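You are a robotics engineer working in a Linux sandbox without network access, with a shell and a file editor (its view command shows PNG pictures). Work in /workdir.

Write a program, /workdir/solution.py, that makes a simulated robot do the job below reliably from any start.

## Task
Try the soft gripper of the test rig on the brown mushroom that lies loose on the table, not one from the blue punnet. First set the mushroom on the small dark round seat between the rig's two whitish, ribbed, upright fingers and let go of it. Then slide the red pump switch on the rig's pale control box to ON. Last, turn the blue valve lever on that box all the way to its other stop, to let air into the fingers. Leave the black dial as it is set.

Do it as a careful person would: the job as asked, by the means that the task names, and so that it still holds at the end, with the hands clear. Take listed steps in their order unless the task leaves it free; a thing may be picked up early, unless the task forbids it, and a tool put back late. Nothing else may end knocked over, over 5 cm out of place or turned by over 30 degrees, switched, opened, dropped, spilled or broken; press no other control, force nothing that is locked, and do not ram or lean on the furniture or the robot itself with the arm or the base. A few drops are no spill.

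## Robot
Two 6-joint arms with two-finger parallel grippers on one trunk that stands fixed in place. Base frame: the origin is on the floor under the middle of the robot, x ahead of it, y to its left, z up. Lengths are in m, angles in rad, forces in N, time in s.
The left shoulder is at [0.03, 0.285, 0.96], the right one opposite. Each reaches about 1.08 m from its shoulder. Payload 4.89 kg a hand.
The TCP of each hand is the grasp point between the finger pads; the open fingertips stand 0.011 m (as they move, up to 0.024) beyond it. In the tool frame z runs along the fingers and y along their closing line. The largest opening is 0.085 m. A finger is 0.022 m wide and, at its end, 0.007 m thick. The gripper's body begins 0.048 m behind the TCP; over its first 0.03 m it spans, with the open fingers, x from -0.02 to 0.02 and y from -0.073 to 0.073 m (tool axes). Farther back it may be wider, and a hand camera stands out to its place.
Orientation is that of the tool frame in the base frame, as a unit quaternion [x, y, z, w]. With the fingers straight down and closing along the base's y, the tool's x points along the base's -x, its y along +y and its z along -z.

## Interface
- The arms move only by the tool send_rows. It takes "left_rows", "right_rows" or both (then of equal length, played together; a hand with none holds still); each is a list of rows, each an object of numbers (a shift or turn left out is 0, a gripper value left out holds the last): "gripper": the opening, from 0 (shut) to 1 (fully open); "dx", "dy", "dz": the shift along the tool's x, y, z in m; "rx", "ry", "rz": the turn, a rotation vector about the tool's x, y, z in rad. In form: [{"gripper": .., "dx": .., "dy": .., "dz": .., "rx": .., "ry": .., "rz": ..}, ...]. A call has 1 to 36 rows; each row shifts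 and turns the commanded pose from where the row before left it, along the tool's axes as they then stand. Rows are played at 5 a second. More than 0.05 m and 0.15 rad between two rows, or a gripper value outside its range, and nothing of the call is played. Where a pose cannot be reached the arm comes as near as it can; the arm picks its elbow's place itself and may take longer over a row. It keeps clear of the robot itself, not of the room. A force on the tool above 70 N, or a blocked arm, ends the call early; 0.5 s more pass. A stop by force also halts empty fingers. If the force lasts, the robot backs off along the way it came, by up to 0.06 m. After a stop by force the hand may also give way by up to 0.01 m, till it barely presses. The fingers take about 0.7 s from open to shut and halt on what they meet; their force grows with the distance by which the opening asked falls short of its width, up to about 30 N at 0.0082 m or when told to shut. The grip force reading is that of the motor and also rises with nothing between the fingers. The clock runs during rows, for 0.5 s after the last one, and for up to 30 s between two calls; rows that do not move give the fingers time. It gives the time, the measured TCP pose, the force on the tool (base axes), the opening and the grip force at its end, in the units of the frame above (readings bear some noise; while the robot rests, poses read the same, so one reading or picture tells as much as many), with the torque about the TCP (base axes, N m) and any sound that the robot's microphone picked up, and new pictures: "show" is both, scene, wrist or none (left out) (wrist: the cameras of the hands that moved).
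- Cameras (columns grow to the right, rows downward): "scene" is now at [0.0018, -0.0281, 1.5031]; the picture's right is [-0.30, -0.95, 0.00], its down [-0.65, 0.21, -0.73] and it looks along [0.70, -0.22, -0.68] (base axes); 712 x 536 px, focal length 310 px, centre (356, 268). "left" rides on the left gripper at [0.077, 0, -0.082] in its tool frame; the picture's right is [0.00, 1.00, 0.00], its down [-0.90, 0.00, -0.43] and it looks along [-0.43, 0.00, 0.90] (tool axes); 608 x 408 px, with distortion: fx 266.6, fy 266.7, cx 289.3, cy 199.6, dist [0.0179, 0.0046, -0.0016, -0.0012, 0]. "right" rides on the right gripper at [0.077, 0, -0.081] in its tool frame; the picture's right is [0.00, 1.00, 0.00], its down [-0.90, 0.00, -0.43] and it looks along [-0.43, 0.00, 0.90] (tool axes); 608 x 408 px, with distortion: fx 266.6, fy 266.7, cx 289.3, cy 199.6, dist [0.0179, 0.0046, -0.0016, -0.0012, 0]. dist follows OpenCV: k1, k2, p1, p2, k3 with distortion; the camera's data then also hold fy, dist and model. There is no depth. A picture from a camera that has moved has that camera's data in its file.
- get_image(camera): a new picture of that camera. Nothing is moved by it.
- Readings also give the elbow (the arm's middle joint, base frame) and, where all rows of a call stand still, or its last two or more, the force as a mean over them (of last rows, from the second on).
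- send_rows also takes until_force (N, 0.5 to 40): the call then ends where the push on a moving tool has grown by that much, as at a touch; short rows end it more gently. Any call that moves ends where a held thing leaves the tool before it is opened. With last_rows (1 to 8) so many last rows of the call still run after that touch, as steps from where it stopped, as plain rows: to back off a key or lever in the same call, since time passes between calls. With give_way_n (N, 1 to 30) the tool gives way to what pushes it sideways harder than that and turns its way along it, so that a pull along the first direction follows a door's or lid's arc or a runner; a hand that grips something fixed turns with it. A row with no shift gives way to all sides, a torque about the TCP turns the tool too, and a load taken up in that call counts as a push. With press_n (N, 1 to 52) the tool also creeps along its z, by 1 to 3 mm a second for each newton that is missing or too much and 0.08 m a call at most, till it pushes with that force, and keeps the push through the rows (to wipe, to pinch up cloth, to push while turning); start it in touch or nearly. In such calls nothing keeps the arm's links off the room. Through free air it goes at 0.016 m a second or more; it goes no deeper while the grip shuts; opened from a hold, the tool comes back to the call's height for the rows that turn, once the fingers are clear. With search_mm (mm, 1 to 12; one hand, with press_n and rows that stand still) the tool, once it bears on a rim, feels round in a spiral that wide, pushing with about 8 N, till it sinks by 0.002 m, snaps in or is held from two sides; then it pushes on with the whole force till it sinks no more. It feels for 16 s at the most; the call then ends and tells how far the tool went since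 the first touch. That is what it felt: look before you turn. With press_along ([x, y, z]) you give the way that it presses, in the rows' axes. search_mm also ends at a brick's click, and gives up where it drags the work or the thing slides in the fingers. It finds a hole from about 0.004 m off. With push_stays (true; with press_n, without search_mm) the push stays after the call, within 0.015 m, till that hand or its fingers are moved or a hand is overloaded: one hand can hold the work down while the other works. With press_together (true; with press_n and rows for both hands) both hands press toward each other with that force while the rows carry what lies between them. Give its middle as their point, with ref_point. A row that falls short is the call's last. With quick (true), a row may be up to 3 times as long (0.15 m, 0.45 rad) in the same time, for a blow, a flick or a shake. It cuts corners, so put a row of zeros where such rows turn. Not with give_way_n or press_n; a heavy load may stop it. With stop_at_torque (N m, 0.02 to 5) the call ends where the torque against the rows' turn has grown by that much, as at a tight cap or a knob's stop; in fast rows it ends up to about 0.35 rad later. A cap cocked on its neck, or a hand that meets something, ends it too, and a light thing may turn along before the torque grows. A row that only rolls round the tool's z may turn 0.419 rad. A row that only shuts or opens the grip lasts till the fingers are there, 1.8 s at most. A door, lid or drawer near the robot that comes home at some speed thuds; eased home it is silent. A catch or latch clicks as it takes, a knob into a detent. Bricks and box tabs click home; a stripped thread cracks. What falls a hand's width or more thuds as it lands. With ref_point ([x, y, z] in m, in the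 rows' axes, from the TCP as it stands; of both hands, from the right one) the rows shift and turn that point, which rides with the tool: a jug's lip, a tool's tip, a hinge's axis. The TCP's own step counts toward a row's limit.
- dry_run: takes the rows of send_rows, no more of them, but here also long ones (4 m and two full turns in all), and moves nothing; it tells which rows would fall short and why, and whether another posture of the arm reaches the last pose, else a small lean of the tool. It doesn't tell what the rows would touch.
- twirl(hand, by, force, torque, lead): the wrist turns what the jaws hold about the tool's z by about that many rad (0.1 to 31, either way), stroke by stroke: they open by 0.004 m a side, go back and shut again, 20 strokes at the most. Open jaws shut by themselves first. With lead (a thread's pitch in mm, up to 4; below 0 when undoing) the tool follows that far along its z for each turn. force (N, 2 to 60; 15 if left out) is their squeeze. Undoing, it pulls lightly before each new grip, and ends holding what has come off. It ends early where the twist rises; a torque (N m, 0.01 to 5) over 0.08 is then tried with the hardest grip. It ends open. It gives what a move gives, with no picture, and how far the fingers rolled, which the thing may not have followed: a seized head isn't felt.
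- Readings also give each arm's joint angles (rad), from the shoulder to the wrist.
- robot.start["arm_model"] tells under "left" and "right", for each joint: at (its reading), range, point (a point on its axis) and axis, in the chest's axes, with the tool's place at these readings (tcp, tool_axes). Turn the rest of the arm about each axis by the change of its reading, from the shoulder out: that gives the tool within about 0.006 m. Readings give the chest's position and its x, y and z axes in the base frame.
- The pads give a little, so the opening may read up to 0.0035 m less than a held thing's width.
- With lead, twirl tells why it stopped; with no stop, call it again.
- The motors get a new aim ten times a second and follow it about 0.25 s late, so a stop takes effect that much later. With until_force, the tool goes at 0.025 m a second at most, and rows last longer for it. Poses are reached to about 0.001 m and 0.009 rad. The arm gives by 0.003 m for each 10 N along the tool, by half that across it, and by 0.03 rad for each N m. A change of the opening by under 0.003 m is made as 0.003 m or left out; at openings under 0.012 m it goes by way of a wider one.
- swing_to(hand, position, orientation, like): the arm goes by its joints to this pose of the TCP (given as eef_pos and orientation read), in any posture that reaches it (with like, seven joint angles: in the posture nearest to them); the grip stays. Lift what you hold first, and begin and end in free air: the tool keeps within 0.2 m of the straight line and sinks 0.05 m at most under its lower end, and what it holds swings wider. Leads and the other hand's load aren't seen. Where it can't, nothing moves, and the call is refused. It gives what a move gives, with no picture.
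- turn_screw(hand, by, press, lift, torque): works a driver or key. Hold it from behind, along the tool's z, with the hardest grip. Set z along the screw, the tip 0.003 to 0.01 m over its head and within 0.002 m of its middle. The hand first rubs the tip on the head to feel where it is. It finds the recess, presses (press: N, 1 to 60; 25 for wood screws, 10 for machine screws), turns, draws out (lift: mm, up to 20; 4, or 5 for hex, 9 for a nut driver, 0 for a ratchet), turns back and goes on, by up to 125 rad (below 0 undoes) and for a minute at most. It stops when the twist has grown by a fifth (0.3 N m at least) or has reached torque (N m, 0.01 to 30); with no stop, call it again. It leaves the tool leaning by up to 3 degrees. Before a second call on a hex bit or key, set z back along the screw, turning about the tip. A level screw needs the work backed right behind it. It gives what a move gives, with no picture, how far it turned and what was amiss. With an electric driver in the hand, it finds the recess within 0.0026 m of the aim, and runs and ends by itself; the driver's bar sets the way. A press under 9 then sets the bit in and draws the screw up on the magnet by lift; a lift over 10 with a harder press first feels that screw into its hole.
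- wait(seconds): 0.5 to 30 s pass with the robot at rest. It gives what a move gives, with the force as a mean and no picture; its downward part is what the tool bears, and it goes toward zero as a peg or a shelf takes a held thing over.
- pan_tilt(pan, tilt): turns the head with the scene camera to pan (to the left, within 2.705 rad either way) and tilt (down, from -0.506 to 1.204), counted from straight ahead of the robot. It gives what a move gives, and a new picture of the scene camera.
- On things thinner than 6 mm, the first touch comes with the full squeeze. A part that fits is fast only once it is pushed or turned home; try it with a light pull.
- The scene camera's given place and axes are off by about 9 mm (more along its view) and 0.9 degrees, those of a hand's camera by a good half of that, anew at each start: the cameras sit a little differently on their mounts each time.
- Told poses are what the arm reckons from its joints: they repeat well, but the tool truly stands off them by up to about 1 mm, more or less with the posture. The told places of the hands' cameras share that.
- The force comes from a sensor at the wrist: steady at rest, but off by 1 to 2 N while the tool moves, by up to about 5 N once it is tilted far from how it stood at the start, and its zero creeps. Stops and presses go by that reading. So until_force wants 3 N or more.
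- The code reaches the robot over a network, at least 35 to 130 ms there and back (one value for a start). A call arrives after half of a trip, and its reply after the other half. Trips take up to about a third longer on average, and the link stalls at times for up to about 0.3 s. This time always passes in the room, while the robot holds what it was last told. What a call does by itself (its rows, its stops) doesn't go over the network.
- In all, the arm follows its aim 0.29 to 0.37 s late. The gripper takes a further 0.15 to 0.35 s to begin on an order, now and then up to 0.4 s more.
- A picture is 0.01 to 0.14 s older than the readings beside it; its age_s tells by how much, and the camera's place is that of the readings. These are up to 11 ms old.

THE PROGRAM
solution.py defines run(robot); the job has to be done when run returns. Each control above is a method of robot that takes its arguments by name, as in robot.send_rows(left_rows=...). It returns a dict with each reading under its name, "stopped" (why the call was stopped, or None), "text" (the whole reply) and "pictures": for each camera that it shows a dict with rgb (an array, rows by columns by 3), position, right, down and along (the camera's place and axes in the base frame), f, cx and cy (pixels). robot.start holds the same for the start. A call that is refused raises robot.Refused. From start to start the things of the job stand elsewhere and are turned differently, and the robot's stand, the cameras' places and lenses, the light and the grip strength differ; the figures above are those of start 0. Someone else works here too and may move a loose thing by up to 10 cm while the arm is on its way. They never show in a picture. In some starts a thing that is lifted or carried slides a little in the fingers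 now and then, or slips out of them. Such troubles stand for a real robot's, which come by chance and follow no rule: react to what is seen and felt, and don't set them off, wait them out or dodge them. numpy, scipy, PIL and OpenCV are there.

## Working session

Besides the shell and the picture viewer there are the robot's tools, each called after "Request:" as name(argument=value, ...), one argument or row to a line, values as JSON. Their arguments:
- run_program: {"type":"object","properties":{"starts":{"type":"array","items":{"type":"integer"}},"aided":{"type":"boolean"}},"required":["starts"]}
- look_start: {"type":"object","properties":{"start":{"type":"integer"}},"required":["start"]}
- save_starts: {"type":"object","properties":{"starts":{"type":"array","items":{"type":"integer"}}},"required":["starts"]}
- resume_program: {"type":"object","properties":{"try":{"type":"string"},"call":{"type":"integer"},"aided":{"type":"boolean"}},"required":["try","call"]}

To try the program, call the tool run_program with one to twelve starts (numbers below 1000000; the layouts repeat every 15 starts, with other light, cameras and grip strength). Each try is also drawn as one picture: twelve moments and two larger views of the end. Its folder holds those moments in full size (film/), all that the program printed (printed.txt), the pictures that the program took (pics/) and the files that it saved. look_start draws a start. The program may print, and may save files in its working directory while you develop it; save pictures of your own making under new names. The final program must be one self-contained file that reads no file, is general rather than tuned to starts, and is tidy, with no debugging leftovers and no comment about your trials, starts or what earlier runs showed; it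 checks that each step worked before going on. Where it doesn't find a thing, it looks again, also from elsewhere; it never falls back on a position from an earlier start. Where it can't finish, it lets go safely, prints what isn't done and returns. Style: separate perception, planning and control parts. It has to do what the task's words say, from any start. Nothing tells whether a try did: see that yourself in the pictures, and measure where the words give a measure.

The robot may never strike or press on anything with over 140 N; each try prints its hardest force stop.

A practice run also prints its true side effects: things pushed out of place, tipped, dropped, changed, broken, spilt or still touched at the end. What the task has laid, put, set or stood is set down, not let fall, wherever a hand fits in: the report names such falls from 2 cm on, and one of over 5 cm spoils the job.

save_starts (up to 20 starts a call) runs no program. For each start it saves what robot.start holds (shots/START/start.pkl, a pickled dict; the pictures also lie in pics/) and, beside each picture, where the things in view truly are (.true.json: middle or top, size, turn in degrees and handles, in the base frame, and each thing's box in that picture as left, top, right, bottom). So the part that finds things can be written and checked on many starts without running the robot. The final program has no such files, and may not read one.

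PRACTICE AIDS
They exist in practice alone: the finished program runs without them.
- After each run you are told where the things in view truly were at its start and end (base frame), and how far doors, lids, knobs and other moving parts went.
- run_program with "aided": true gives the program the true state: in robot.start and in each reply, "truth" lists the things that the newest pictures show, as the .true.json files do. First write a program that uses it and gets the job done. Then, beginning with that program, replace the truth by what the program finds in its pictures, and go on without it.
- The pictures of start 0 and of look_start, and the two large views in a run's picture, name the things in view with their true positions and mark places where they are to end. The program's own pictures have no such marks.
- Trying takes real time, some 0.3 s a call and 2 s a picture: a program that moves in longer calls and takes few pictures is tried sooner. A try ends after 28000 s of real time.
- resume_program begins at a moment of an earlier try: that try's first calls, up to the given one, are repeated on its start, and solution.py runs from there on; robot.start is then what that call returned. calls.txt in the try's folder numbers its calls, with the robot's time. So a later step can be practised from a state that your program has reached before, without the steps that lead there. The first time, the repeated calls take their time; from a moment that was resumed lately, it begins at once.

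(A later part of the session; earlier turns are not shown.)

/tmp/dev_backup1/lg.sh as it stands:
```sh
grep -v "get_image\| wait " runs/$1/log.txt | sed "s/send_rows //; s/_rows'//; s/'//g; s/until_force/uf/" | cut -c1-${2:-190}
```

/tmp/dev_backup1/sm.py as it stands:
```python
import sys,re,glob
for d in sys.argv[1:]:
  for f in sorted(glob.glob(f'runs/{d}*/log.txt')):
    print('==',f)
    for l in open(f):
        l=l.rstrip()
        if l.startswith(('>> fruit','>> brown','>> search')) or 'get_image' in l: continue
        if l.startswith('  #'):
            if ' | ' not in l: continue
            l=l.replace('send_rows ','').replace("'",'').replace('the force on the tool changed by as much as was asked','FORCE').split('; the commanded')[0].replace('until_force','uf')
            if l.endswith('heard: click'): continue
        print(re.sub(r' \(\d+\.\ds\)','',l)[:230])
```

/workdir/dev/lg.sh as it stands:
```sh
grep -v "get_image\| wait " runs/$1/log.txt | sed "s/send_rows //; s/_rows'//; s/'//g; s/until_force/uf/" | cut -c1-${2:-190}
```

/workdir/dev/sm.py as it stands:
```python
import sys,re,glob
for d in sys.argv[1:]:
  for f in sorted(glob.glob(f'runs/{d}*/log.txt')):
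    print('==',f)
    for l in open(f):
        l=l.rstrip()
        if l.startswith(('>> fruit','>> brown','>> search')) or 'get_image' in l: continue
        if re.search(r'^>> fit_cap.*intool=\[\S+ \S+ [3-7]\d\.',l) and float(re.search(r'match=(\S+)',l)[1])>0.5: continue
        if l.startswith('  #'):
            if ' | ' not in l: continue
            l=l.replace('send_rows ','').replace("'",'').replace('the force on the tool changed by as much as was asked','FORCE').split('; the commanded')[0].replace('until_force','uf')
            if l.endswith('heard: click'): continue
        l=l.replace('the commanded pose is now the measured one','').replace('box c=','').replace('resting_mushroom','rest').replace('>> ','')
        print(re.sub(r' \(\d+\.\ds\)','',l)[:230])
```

```bash
cd /workdir; python3 dev/sm.py 011_start28 | grep -v "read_\|uf: [57]" | cut -c1-150 | awk 'NR<12 || NR>23'; sh dev/lg.sh 011_start28 130 | grep -B7 -m1 "met nothing"; grep -o "#[0-9]* .* w=[0-9.]* g=[0-9.]*" runs/011_start28/log.txt | awk '{w=substr($(NF-1),3); g=substr($NF,3); if (w>0.02 && w<0.06) printf "%s w%s g%s; ", $1,w,g}'
```

```text
== runs/011_start28/log.txt
measure_rig [0.6687 0.031  0.8012] -135.35 err [0.7 -1.0 1.2] -0.35 mount [0.2 -1.9 -3.6 -6.9 2.7 -3.2] match 0.93
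rest [1.0203 0.0277 0.8199] tilt=0 az=-118 match=0.58 intool=[30.9 -2.2 124.0] true c=[1.023, 0.027, 0.819] tilt=0
rest [1.0204 0.0281 0.8197] tilt=0 az=-78 match=0.80 intool=[31.9 -1.1 124.2] true c=[1.023, 0.027, 0.819] tilt=0
fit_cap [1.0204 0.0281 0.8197] tilt=0 az=-78 match=0.00 intool=[-15.0 -0.3 61.6] true c=[0.948, -0.027, 0.818] tilt=51
!! Looking again: the mushroom is no longer where it was.
rest [ 0.9455 -0.0275  0.8206] tilt=52 az=26 match=0.74 intool=[31.1 0.1 124.4] true c=[0.948, -0.027, 0.818] tilt=51
fit_cap [ 0.9459 -0.0282  0.8203] tilt=52 az=26 match=0.80 intool=[-0.1 1.1 5.8] true c=[0.948, -0.027, 0.818] tilt=51
  #42 {right_rows: 3} t=90.0 p=[0.9469, -0.0291, 0.8282] F=[-1.0, 0.1, 0.3] w=0.0527 g=0.1 | stopped in row 3 (right hand): the held thing left the to
  #44 {right_rows: 3} t=93.7 p=[0.9466, -0.029, 0.8285] F=[-1.4, 0.4, 0.3] w=0.0415 g=2.5 | stopped in row 3 (right hand): the held thing left the too
!! Looking again: the fingers met nothing.
!! Looking again: the fingers met nothing.
rest [ 0.9503 -0.0344  0.8193] tilt=52 az=29 match=0.46 intool=[33.8 -3.3 124.8] true c=[0.951, -0.032, 0.818] tilt=51
rest [ 0.9489 -0.0328  0.8187] tilt=55 az=24 match=0.89 intool=[30.9 0.5 126.3] true c=[0.951, -0.032, 0.818] tilt=51
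fit_cap [ 0.9546 -0.0316  0.8185] tilt=55 az=30 match=0.51 intool=[-0.7 1.3 6.5] true c=[0.951, -0.032, 0.818] tilt=51
!! Looking again: the fingers met nothing.
rest [ 0.951  -0.0363  0.8185] tilt=52 az=23 match=0.51 intool=[31.4 -1.9 125.3] true c=[0.952, -0.034, 0.818] tilt=51
rest [ 0.9497 -0.0347  0.8185] tilt=55 az=24 match=0.87 intool=[30.2 0.6 125.7] true c=[0.952, -0.034, 0.818] tilt=51
fit_cap [ 0.9557 -0.0329  0.8184] tilt=55 az=28 match=0.51 intool=[-2.0 1.6 6.8] true c=[0.952, -0.034, 0.818] tilt=51
!! Looking again: the fingers met nothing.
rest [ 0.9519 -0.0379  0.819 ] tilt=52 az=25 match=0.49 intool=[29.4 -2.3 125.1] true c=[0.953, -0.036, 0.818] tilt=51
rest [ 0.951  -0.0366  0.8182] tilt=54 az=26 match=0.86 intool=[29.4 2.5 125.1] true c=[0.953, -0.036, 0.818] tilt=51
fit_cap [ 0.9571 -0.0343  0.8181] tilt=54 az=27 match=0.52 intool=[-3.0 0.1 7.5] true c=[0.953, -0.036, 0.818] tilt=51
fit_cap [ 0.9632 -0.0318  0.8153] tilt=69 az=24 match=0.73 intool=[-8.1 -0.8 13.6] true c=[0.954, -0.037, 0.818] tilt=51
fit_cap [0.7982 0.079  0.8335] tilt=72 az=68 match=0.76 intool=[-10.4 -0.3 15.7] true c=[0.795, 0.066, 0.838] tilt=51
rest [0.7959 0.0647 0.8178] tilt=52 az=61 match=0.59 intool=[30.8 0.9 127.1] true c=[0.795, 0.066, 0.818] tilt=51
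rest [0.7956 0.0666 0.8138] tilt=52 az=-124 match=0.59 intool=[28.1 -2.9 130.5] true c=[0.795, 0.066, 0.818] tilt=51
rest [0.7913 0.0637 0.8221] tilt=52 az=84 match=0.50 intool=[28.5 3.0 123.3] true c=[0.795, 0.066, 0.818] tilt=51
rest [0.7955 0.0649 0.8225] tilt=180 az=-52 match=0.44 intool=[34.7 -2.2 128.6] true c=[0.795, 0.066, 0.818] tilt=51
rest [0.7943 0.064  0.816 ] tilt=52 az=74 match=0.62 intool=[31.5 0.4 128.1] true c=[0.795, 0.066, 0.818] tilt=51
fit_cap [0.7918 0.0632 0.8161] tilt=52 az=44 match=0.64 intool=[0.5 0.6 6.6] true c=[0.795, 0.066, 0.818] tilt=51
  #244 {right_rows: 3} t=441.6 p=[0.7925, 0.0662, 0.8257] F=[-0.4, -0.6, 0.6] w=0.0415 g=2.7 | stopped in row 3 (right hand): the held thing left the 
fit_cap [0.7918 0.0671 0.82  ] tilt=55 az=32 match=0.86 intool=[3.3 0.5 3.2] true c=[0.794, 0.066, 0.818] tilt=51
fit_cap [0.7935 0.071  0.8427] tilt=40 az=8 match=0.90 intool=[4.0 0.2 2.6] true c=[0.796, 0.073, 0.84] tilt=5
  #253 {right_rows: 22, uf: 3} t=462.5 p=[0.7975, 0.0675, 0.8272] F=[0.4, 0.8, 1.7] w=0.0413 g=1.4 | stopped in row 22 (right hand): FORCE
rest [0.7981 0.0735 0.8222] tilt=0 az=38 match=0.55 intool=[32.7 -1.2 120.8] true c=[0.8, 0.074, 0.819] tilt=0
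rest [0.7994 0.0721 0.818 ] tilt=0 az=10 match=0.62 intool=[31.6 0.5 126.2] true c=[0.8, 0.074, 0.819] tilt=0
fit_cap [0.8018 0.0722 0.8179] tilt=0 az=60 match=0.37 intool=[-0.4 -1.0 3.4] true c=[0.8, 0.074, 0.819] tilt=0
fit_cap [0.7999 0.073  0.8193] tilt=19 az=48 match=0.90 intool=[0.9 0.2 2.1] true c=[0.8, 0.074, 0.819] tilt=0
fit_cap [0.667  0.0306 0.8911] tilt=18 az=21 match=0.98 intool=[-0.3 -0.0 3.1] true c=[0.667, 0.032, 0.892] tilt=0
rest [0.664  0.0306 0.8756] tilt=22 az=-16 match=0.83 intool=[30.3 -0.6 123.3] true c=[0.666, 0.032, 0.873] tilt=0
fit_cap [0.6669 0.0317 0.8753] tilt=0 az=174 match=0.49 intool=[33.1 -1.7 123.1] true c=[0.666, 0.032, 0.873] tilt=0
!! Done: the mushroom is on the seat, the pump is on and the valve is open.
>> fit_cap box c=[ 0.9461 -0.0284  0.8205] tilt=52 az=26 match=0.78 intool=[4.8 -0.5 36.2] true c=[0.948, -0.027, 0.818] tilt=51 (
  #38 {right: 9, uf: 6} t=84.8 p=[0.9471, -0.029, 0.8277] F=[-1.3, 0.0, 0.1] w=0.0725 g=0.2
>> fit_cap box c=[ 0.9459 -0.0282  0.8203] tilt=52 az=26 match=0.80 intool=[-0.1 1.1 5.8] true c=[0.948, -0.027, 0.818] tilt=51 (0
  #41 {right: 3} t=88.0 p=[0.9471, -0.029, 0.8279] F=[-1.2, -0.2, 0.1] w=0.0512 g=0.0
  #42 {right: 3} t=90.0 p=[0.9469, -0.0291, 0.8282] F=[-1.0, 0.1, 0.3] w=0.0527 g=0.1 | stopped in row 3 (right hand): the held th
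  #44 {right: 3} t=93.7 p=[0.9466, -0.029, 0.8285] F=[-1.4, 0.4, 0.3] w=0.0415 g=2.5 | stopped in row 3 (right hand): the held thi
  #46 {right: 3} t=96.7 p=[0.9466, -0.029, 0.8285] F=[-1.0, 0.2, 0.2] w=0.072 g=0.0
!! Looking again: the fingers met nothing.
#41 w0.0512 g0.0; #42 w0.0527 g0.1; #43 w0.0445 g0.6; #44 w0.0415 g2.5; #45 w0.0415 g1.7; #67 w0.0508 g0.1; #68 w0.044 g0.0; #69 w0.044 g0.1; #70 w0.0413 g1.3; #71 w0.0413 g1.4; #93 w0.0508 g0.0; #94 w0.044 g0.1; #95 w0.044 g0.2; #96 w0.0413 g0.3; #97 w0.0415 g0.9; #119 w0.0512 g0.1; #120 w0.044 g0.1; #121 w0.044 g0.1; #122 w0.0415 g0.5; #123 w0.0415 g0.7; #145 w0.0505 g0.0; #146 w0.0432 g0.1; #147 w0.0432 g0.1; #148 w0.0413 g1.8; #149 w0.0413 g1.8; #171 w0.0508 g0.0; #172 w0.044 g0.5; #173 w0.044 g0.0; #174 w0.0413 g1.1; #175 w0.0413 g0.8; #197 w0.0512 g0.0; #198 w0.044 g0.1; #199 w0.044 g0.0; #200 w0.0413 g2.1; #201 w0.0413 g2.0; #202 w0.0413 g2.1; #204 w0.0413 g1.5; #205 w0.0413 g1.5; #206 w0.0413 g1.2; #208 w0.0413 g1.5; #209 w0.0413 g1.7; #210 w0.05 g0.0; #241 w0.0508 g0.1; #242 w0.044 g0.1; #243 w0.044 g0.1; #244 w0.0415 g2.7; #245 w0.0413 g2.3; #246 w0.0413 g1.8; #248 w0.0413 g1.6; #249 w0.0413 g1.4; #250 w0.0413 g1.8; #252 w0.0413 g2.0; #253 w0.0413 g1.4; #254 w0.0495 g0.0; #276 w0.0508 g0.0; #277 w0.0447 g2.6; #278 w0.0447 g2.3; #279 w0.0447 g2.6; #281 w0.0447 g2.9; #282 w0.0447 g2.7; #283 w0.0447 g2.5; #285 w0.0447 g2.7; #286 w0.0447 g2.6; #287 w0.0527 g0.1; 
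```

```bash
cd /workdir; ls runs | tail -20; cat dev/p3_ctrl.py
```

```text
008_start10
008_start13
008_start3
008_start7
009_start2
009_start6
009_start7
009_start8
010_start11
010_start12
010_start14
010_start4
010_start5
010_start7
010_start9
011_start15
011_start16
011_start18
011_start20
011_start28

# ======================================================================
# Control
# ======================================================================

ROW_KEYS = ("dx", "dy", "dz", "rx", "ry", "rz")
ROWS_PER_CALL = 36


def paced(corners, speed):
    """One pose per row along a polyline, easing into and out of `speed` (m/s)."""
    corners = np.array(corners)
    legs = np.diff(corners, axis=0)
    stride = speed / 5
    cost = np.maximum(np.linalg.norm(legs[:, :3], axis=1) / stride,
                      np.abs(legs[:, 3:]).sum(axis=1) / min(0.13, 4 * stride))
    marks = np.r_[0.0, np.cumsum(cost + 1e-9)]
    count = int(np.ceil(marks[-1])) + 2
    shares = np.minimum(np.minimum(np.arange(1, count + 1), np.arange(count, 0, -1)), 3)
    stops = np.r_[0.0, np.cumsum(shares)] * marks[-1] / shares.sum()
    return np.stack([np.interp(stops, marks, column) for column in corners.T], axis=1)


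def rows_through(poses):
    """The tool-frame steps that lead through these poses."""
    axes = pose_axes(poses)
    rows = []
    for k in range(len(poses) - 1):
        shift = (poses[k + 1, :3] - poses[k, :3]) @ axes[k]
        turn = Rotation.from_matrix(axes[k].T @ axes[k + 1]).as_rotvec()
        rows.append(dict(zip(ROW_KEYS, map(float, np.r_[shift, turn]))))
    return rows


class Hand:
    """Moves one arm and its gripper, and keeps its newest readings."""

    def __init__(self, robot, name, readings):
        self.robot, self.name, self.readings = robot, name, readings
        self.arm = Arm(name, robot.start)
        self.mount, self.calibrated = np.zeros(6), False

    def reading(self, key):
        return np.array(self.readings[f"{self.name}_{key}"], float)

    @property
    def tool(self):
        return Frame(self.reading("eef_pos"), Rotation.from_quat(self.reading("orientation")).as_matrix())

    @property
    def pose(self):
        return self.arm.pose_of(self.tool, self.reading("joint angles"))

    @property
    def opening(self):
        return float(np.clip(self.reading("gripper_width"), 0.0, FULL_OPENING))

    @property
    def grips(self):
        return self.reading("grip_force") > 0.8

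    def play(self, rows, **options):
        """Send rows; returns why they were stopped, or None."""
        for first in range(0, len(rows), ROWS_PER_CALL):
            reply = self.robot.send_rows(**{f"{self.name}_rows": rows[first:first + ROWS_PER_CALL]}, **options)
            self.readings.update(reply)
            if reply["stopped"]:
                return reply["stopped"]
        return None

    def follow(self, corners, speed=0.2, **options):
        return self.play(rows_through(paced([self.pose, *corners], speed)), **options)

    def move(self, corners, speed=0.2, **options):
        """Follow a path that has to be completed."""
        if not corners:
            raise Failure(f"the {self.name} hand has no free way")
        stopped = self.follow(corners, speed, **options)
        if stopped or np.linalg.norm((self.pose - corners[-1]) * POSE_WEIGHTS) > 0.01:
            raise Failure(f"the {self.name} hand did not get there ({stopped or 'out of reach'})")

    def set_opening(self, opening):
        self.play([{"gripper": float(np.clip(opening / FULL_OPENING, 0.0, 1.0))}] * 3)

    def grip_gently(self, width):
        """Shut on a soft thing of about this width with a few newtons."""
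        self.set_opening(width + 0.003)
        for squeeze in (0.004, 0.007):
            self.set_opening(width - squeeze)
            self.rest()
            if self.reading("grip_force") > 1.8:
                return
        self.set_opening(WORK_OPENING)
        raise Failure("the fingers met nothing")

    def draw_back(self):
        self.follow([shifted(self.pose, HOVER * way_back(self.tool.axes))], 0.06)

    def rest(self):
        self.readings.update(self.robot.wait(seconds=0.5))

    def picture(self):
        self.rest()
        data, tool = self.robot.get_image(camera=self.name)["pictures"][self.name], self.tool
        return Picture(data, self.mount, tool, finger_balls(tool, self.opening))

    def balls(self):
        """Balls that cover this arm as it stands."""
        centres, radii = self.arm.link_balls(self.arm.solve(self.pose[None])[2])
        gripper = self.tool.out([(0, 0, -0.02), (0.03, 0, -0.09)])
        return np.vstack([np.c_[centres[0], radii], np.c_[gripper, [0.08, 0.095]]])
```

```bash
cd /workdir; cat dev/p4_job.py
```

```text
# ======================================================================
# The job
# ======================================================================

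HEAD_SWEEP = [(0.0, 0.85), (0.6, 0.85), (-0.6, 0.85)]
SEAT = np.array([0.0, 0.0, SEAT_TOP])
SWITCH_AREA = block(SWITCH_OFF[0] + [-0.007, 0.023], SWITCH_OFF[1] + [-0.008, 0.008], [0.1])
VALVE_AREA = np.r_[VALVE_PIVOT, 0.1] + 0.034 * level(np.linspace(VALVE_VENT, VALVE_FILL, 4))
RIG_AREA = np.vstack([SEAT + SEAT_RADIUS * circle(8), SWITCH_AREA, VALVE_AREA])


class Job:
    """Carries out the steps, and keeps what is known of the bench."""

    def __init__(self, robot):
        readings = dict(robot.start)
        self.robot = robot
        self.hands = [Hand(robot, name, readings) for name in ("left", "right")]
        self.hand = None
        self.rig = None
        self.fruit = np.zeros((0, 4))
        self.last_seen = None
        self.load = None
        self.load_seen = None

    # ---- getting about

    def space(self, hand, opening, avoid_mushroom=False, **options):
        balls = [self.fruit] + [other.balls()[15::2] for other in self.hands if other not in (hand, self.hand)]
        if avoid_mushroom and self.last_seen is not None:
            balls.append([np.r_[self.last_seen, 0.03]])
        return Space(hand.arm, self.rig, np.vstack(balls), opening, **options)

    def travel(self, *goals):
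        """Take the empty hand to the first of these poses that it has a way to."""
        hand = self.hand
        space = self.space(hand, hand.opening, avoid_mushroom=True)
        margins = (0.03, 0.012) if any(h.calibrated for h in self.hands) else (0.06, 0.04)
        paths = (space.route(hand.pose, goal, margin) for margin in margins for goal in goals)
        hand.move(next(filter(None, paths), None))

    def park(self):
        if self.hand:
            self.travel(self.hand.arm.park)
            self.hand = None

    def use(self, hand):
        """Make this the working hand; the first time, it measures the rig and its own camera."""
        if hand is not self.hand:
            self.park()
            self.hand = hand
        pictures = []
        while not hand.calibrated:
            if len(pictures) == 5:
                raise Failure("the rig is not recognised from close by")
            pictures.append(self.view(self.rig.out(RIG_AREA), 0.27, pictures))
            if len(pictures) > 1:
                rig, mount, match = measure_rig(pictures[-2:], self.rig)
                if match > 0.6:
                    self.rig, hand.mount, hand.calibrated = rig, mount, True

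    def best_hand(self, plan):
        """The hand with the cheapest plan, and that plan; `plan(hand)` gives (cost, plan) or None."""
        options = [(found[0] + 0.25 * (hand is not self.hand), hand, found[1])
                   for hand, found in zip(self.hands, map(plan, self.hands)) if found]
        return min(options, key=lambda option: option[0])[1:] if options else None

    # ---- looking

    def note_fruit(self, picture):
        near = np.linalg.norm(self.fruit[:, :3] - picture.camera().origin, axis=1) < 0.5
        fruit = fruit_balls(picture, self.rig)
        seen_anew = np.any(np.linalg.norm(self.fruit[:, None, :3] - fruit[:, :3], axis=2) < 0.06, axis=1)
        gone = near & picture.shows(self.fruit[:, :3], self.rig) & (len(fruit) > 0)
        self.fruit = np.vstack([self.fruit[~seen_anew & ~gone], fruit])

    def view(self, points, distance, earlier=()):
        space = self.space(self.hand, self.hand.opening, avoid_mushroom=True)
        self.travel(*plan_views(space, self.hand.pose, points, distance, earlier))
        return self.hand.picture()

    def scene_pictures(self):
        """Pictures of the head camera: as it stands, then turned this way and that."""
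        for turn in [None] + HEAD_SWEEP:
            self.park()
            reply = self.robot.pan_tilt(pan=turn[0], tilt=turn[1]) if turn else self.robot.get_image(camera="scene")
            yield Picture(reply["pictures"]["scene"], in_view=np.vstack([hand.balls() for hand in self.hands]))

    def find_rig(self):
        """Lift both hands out of the way and find the rig and the loose things roughly."""
        for hand in self.hands:
            hand.move([shifted(hand.pose, (hand.arm.park[2] - hand.pose[2]) * UP), hand.arm.park])
        found = []
        for picture in self.scene_pictures():
            headings = np.radians(np.arange(0, 360, 3))
            found.append((*search_rig(picture, np.array([0.6, 0.0, BENCH_HEIGHT]), 0.75, headings), picture))
            if found[-1][1] > 0.82:
                break
        self.rig, score, picture = max(found, key=lambda f: f[1])
        if score < 0.6:
            raise Failure("the rig is nowhere to be seen")
        self.note_fruit(picture)
        self.last_seen = next(iter(brown_spots(picture, self.rig)), None)

    def places_to_search(self):
        if self.last_seen is not None:
            yield self.last_seen
        for picture in self.scene_pictures():
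            self.note_fruit(picture)
            yield from brown_spots(picture, self.rig)[:2]
        yield from self.rig.out([(x, y, CAP_CENTRE) for x, y in ((0.05, 0.05), (-0.2, 0.0), (-0.2, 0.3), (-0.2, 0.6))])

    def inspect(self, place):
        """The mushroom at or near this place, from two close views that agree, or None."""
        pictures, spots, tried, tries = [], [], [], 2
        while len(tried) < tries:
            picture = self.view(place + 0.02 * circle(4), 0.21, tried[-2:])
            tried.append(picture)
            self.note_fruit(picture)
            found = brown_spots(picture, self.rig) + brown_spots(picture, self.rig, SEAT_TOP + CAP_CENTRE)
            if not found:
                continue
            tries = 6
            place = self.last_seen = min(found, key=lambda spot: np.linalg.norm((spot - place) * [1, 1, 3]))
            if not picture.holds(picture.project(place + 0.03 * circle(8))).all():
                continue
            pictures, spots = pictures[-1:] + [picture], spots[-1:] + [place]
            if len(pictures) == 2:
                mushroom, match = resting_mushroom(pictures, spots, self.rig)
                if match > 0.6:
                    self.last_seen = mushroom.centre
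                    return mushroom
        return None

    def find_mushroom(self):
        for place in self.places_to_search():
            if self.hand is None:
                self.use(self.hand_for(place))
            mushroom = self.inspect(place)
            if mushroom:
                return mushroom
        return None

    def hand_for(self, place):
        """The hand that would take a mushroom standing here, else the nearer one."""
        move = self.plan_move(Mushroom(place, UP))
        return move[0] if move else min(self.hands, key=lambda hand: np.linalg.norm(hand.arm.base - place))

    # ---- the mushroom

    def plan_move(self, mushroom):
        """(hand, (grasp, spot)) or None: straight to the seat, else stood up or just brought nearer on the bench."""
        def transfer(*how):
            return self.best_hand(lambda hand: plan_transfer(self.space(hand, WORK_OPENING), mushroom, *how))

        straight, spots = mushroom.axis * np.sign(mushroom.axis[2]), relay_spots(self.rig)
        return (transfer(straight, [self.rig.out(SEAT)], 0.5)
                or not mushroom.stands and transfer(straight, spots, 1.05)
                or transfer(UP, spots[np.linalg.norm(spots - mushroom.centre, axis=1) > 0.06], 1.05, True))

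    def pick(self, mushroom, grasp):
        hand = self.hand
        hand.set_opening(WORK_OPENING)
        self.travel(grasp.hover)
        shift = np.zeros(3)
        for pose in ((grasp.hover + grasp.pose) / 2, grasp.pose, None):
            picture = hand.picture()
            if cap_in_view(picture, mushroom, self.rig):
                seen, match = fit_cap([picture], mushroom, self.rig, SAME_TILT_AND_HEIGHT, (12, 6, 4))
                shift = seen.centre - mushroom.centre
                if match < 0.35 or np.linalg.norm(shift) > 0.008:
                    raise Failure("the mushroom is no longer where it was")
            if pose is not None:
                hand.move([shifted(pose, shift)], 0.025, until_force=6)
        closing = hand.tool.axes[:, 1]
        hand.grip_gently(mushroom.extent(closing) + mushroom.extent(-closing))
        off_plan = hand.tool.into(mushroom.centre + shift) - grasp.load.mushroom.centre
        self.load, self.load_seen = grasp.load.moved(off_plan * [1, 0, 1], np.zeros(3)), None
        self.look_at_load()
        hand.move([shifted(hand.pose, CARRY_HEIGHT * UP)], 0.03)
        if not hand.grips:
            raise Failure("the mushroom has stayed behind")

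    def look_at_load(self):
        """Note if the mushroom has slid or turned in the fingers since it was first seen there."""
        picture = self.hand.picture()
        before = self.load_seen or self.load.mushroom
        mushroom, match = fit_cap([picture], before.out_of(picture.tool), self.rig, ANY_POSE, (24, 12, 6, 4))
        if match < GOOD_MATCH or not cap_in_view(picture, mushroom, self.rig):
            return
        seen = mushroom.into(picture.tool)
        if self.load_seen:
            shift, turn = seen.centre - before.centre, np.cross(before.axis, seen.axis)
            slid, tipped = shift[2] > 0.005, np.linalg.norm(turn) > 0.1
            self.load = self.load.moved(slid * shift * [1, 0, 1], tipped * turn)
        self.load_seen = seen

    def put(self, spot):
        hand = self.hand
        space = self.space(hand, WORK_OPENING)
        found = plan_put(space, self.load, spot, hand.pose[3])
        if not found:
            raise Failure("there is no room to set the mushroom down")
        hand.move(plan_carry(space.holding(self.load), hand.pose, found[1], may_rise=True), 0.1)
        self.look_at_load()
        landing = replan_landing(space, self.load, spot, hand.pose)
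        if not hand.grips or landing is None:
            raise Failure("the mushroom has slipped in the fingers")
        hand.move([shifted(landing, max(hand.pose[2] - landing[2], 0.006) * UP)], 0.02)
        self.set_down(landing)

    def set_down(self, landing):
        """Lower the load till it touches, open the fingers and draw them back."""
        hand = self.hand
        for _ in range(3):
            if not hand.grips:
                break
            hand.follow([shifted(landing, -0.003 * UP)], 0.005, until_force=3)
            if hand.pose[2] < landing[2] + 0.004:
                break
        self.load, self.last_seen = None, hand.tool.out(self.load.mushroom.centre)
        hand.set_opening(hand.opening + 0.008)
        hand.set_opening(WORK_OPENING)
        hand.draw_back()

    def let_go(self):
        """After trouble: set what is still held on the table, and bring the hand up into free air."""
        hand = self.hand
        if not self.load:
            if hand and self.rig.into(hand.tool.origin)[2] < 0.15:
                hand.draw_back()
            return
        self.look_at_load()
        for spot in relay_spots(self.rig):
            if hand.grips and ground_under(hand.tool.origin, self.rig, CAP_RADIUS) > 0:
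                try:
                    return self.put(spot)
                except Failure:
                    self.look_at_load()
        mushroom = self.load.mushroom.out_of(hand.tool)
        height = self.rig.into(mushroom.centre)[2] - mushroom.extent(-UP) - ground_under(mushroom.centre, self.rig)
        self.set_down(shifted(hand.pose, -max(height, 0.0) * UP))

    def seat_mushroom(self):
        for _ in range(16):
            try:
                mushroom = self.find_mushroom()
                if not mushroom:
                    break
                seated = on_seat(mushroom, self.rig)
                if seated and mushroom.stands:
                    return
                move = self.plan_move(mushroom)
                if not move and seated:
                    return
                if not move:
                    raise Failure("no hand can take the mushroom where it lies")
                hand, (grasp, spot) = move
                self.use(hand)
                self.pick(mushroom, grasp)
                self.put(spot)
            except Failure as trouble:
                print(f"Looking again: {trouble}.")
                self.let_go()
        raise Failure("the loose mushroom was not found, or could not be brought to the seat")

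    def check_seated(self):
        pictures = []
        while len(pictures) < 3:
            pictures.append(self.view(self.last_seen + 0.02 * circle(4), 0.21, pictures))
            mushroom, match = fit_cap(pictures[-1:], Mushroom(self.last_seen, UP), self.rig, SAME_TILT_AND_HEIGHT)
            if match > 0.3 and on_seat(mushroom, self.rig):
                return
        raise Failure("the mushroom is no longer seen on the seat")

    # ---- the controls

    def push(self, stroke):
        """Push a control with the shut fingertips; returns whether its stop was felt."""
        best = self.best_hand(lambda hand: plan_push(self.space(hand, 0.0, True, ignore=[stroke.fixture]), stroke))
        if not best:
            raise Failure(f"no hand reaches the {stroke.fixture}")
        hand, (over, start, *course, beyond, backed, lifted) = best
        self.use(hand)
        hand.set_opening(0.0)
        self.travel(over)
        hand.move([start], 0.02, until_force=5)
        felt = hand.follow(course, 0.015, until_force=7) or hand.follow([beyond], 0.003, until_force=5)
        hand.move([backed, lifted] if np.linalg.norm((hand.pose - beyond)[:3]) < 0.012 else [hand.pose + over - start], 0.03)
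        return bool(felt)

    def work_control(self, stroke_from, read, area, setting, stop, tolerance):
        """Push a control from `setting` until its stop is both felt and seen to be reached."""
        for _ in range(4):
            try:
                felt = self.push(stroke_from(setting))
            except Failure as trouble:
                print(f"Looking again: {trouble}.")
                self.let_go()
                felt = False
            pictures = []
            while len(pictures) < 3:
                pictures.append(self.view(self.rig.out(area), 0.18, pictures))
                seen, match = read(pictures[-1], self.rig)
                if match > 0.4:
                    if felt and stop - seen < tolerance:
                        return
                    setting = seen
                    break
        raise Failure(f"the {stroke_from(setting).fixture} does not go to its stop")

    def slide_switch(self):
        self.work_control(switch_stroke, read_switch, SWITCH_AREA, 0.0, SWITCH_TRAVEL, 0.0035)

    def turn_valve(self):
        self.work_control(valve_stroke, read_valve, VALVE_AREA, VALVE_VENT, VALVE_FILL, np.radians(10.0))


def run(robot):
    job = Job(robot)
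    steps = [("set the mushroom on the seat", job.seat_mushroom),
             ("slide the pump switch to ON", job.slide_switch),
             ("turn the valve lever to its other stop", job.turn_valve),
             ("have the mushroom stay on the seat", job.check_seated),
             ("take the hands clear", job.park)]
    try:
        job.find_rig()
        while steps:
            steps[0][1]()
            steps.pop(0)
        print("Done: the mushroom is on the seat, the pump is on and the valve is open.")
    except (Failure, robot.Refused) as trouble:
        print(f"Stopped: {trouble}. Not done: {'; '.join(name for name, _ in steps)}.")
        try:
            job.let_go()
            job.park()
        except (Failure, robot.Refused) as trouble:
            print(f"The hand stays where it is: {trouble}.")
```

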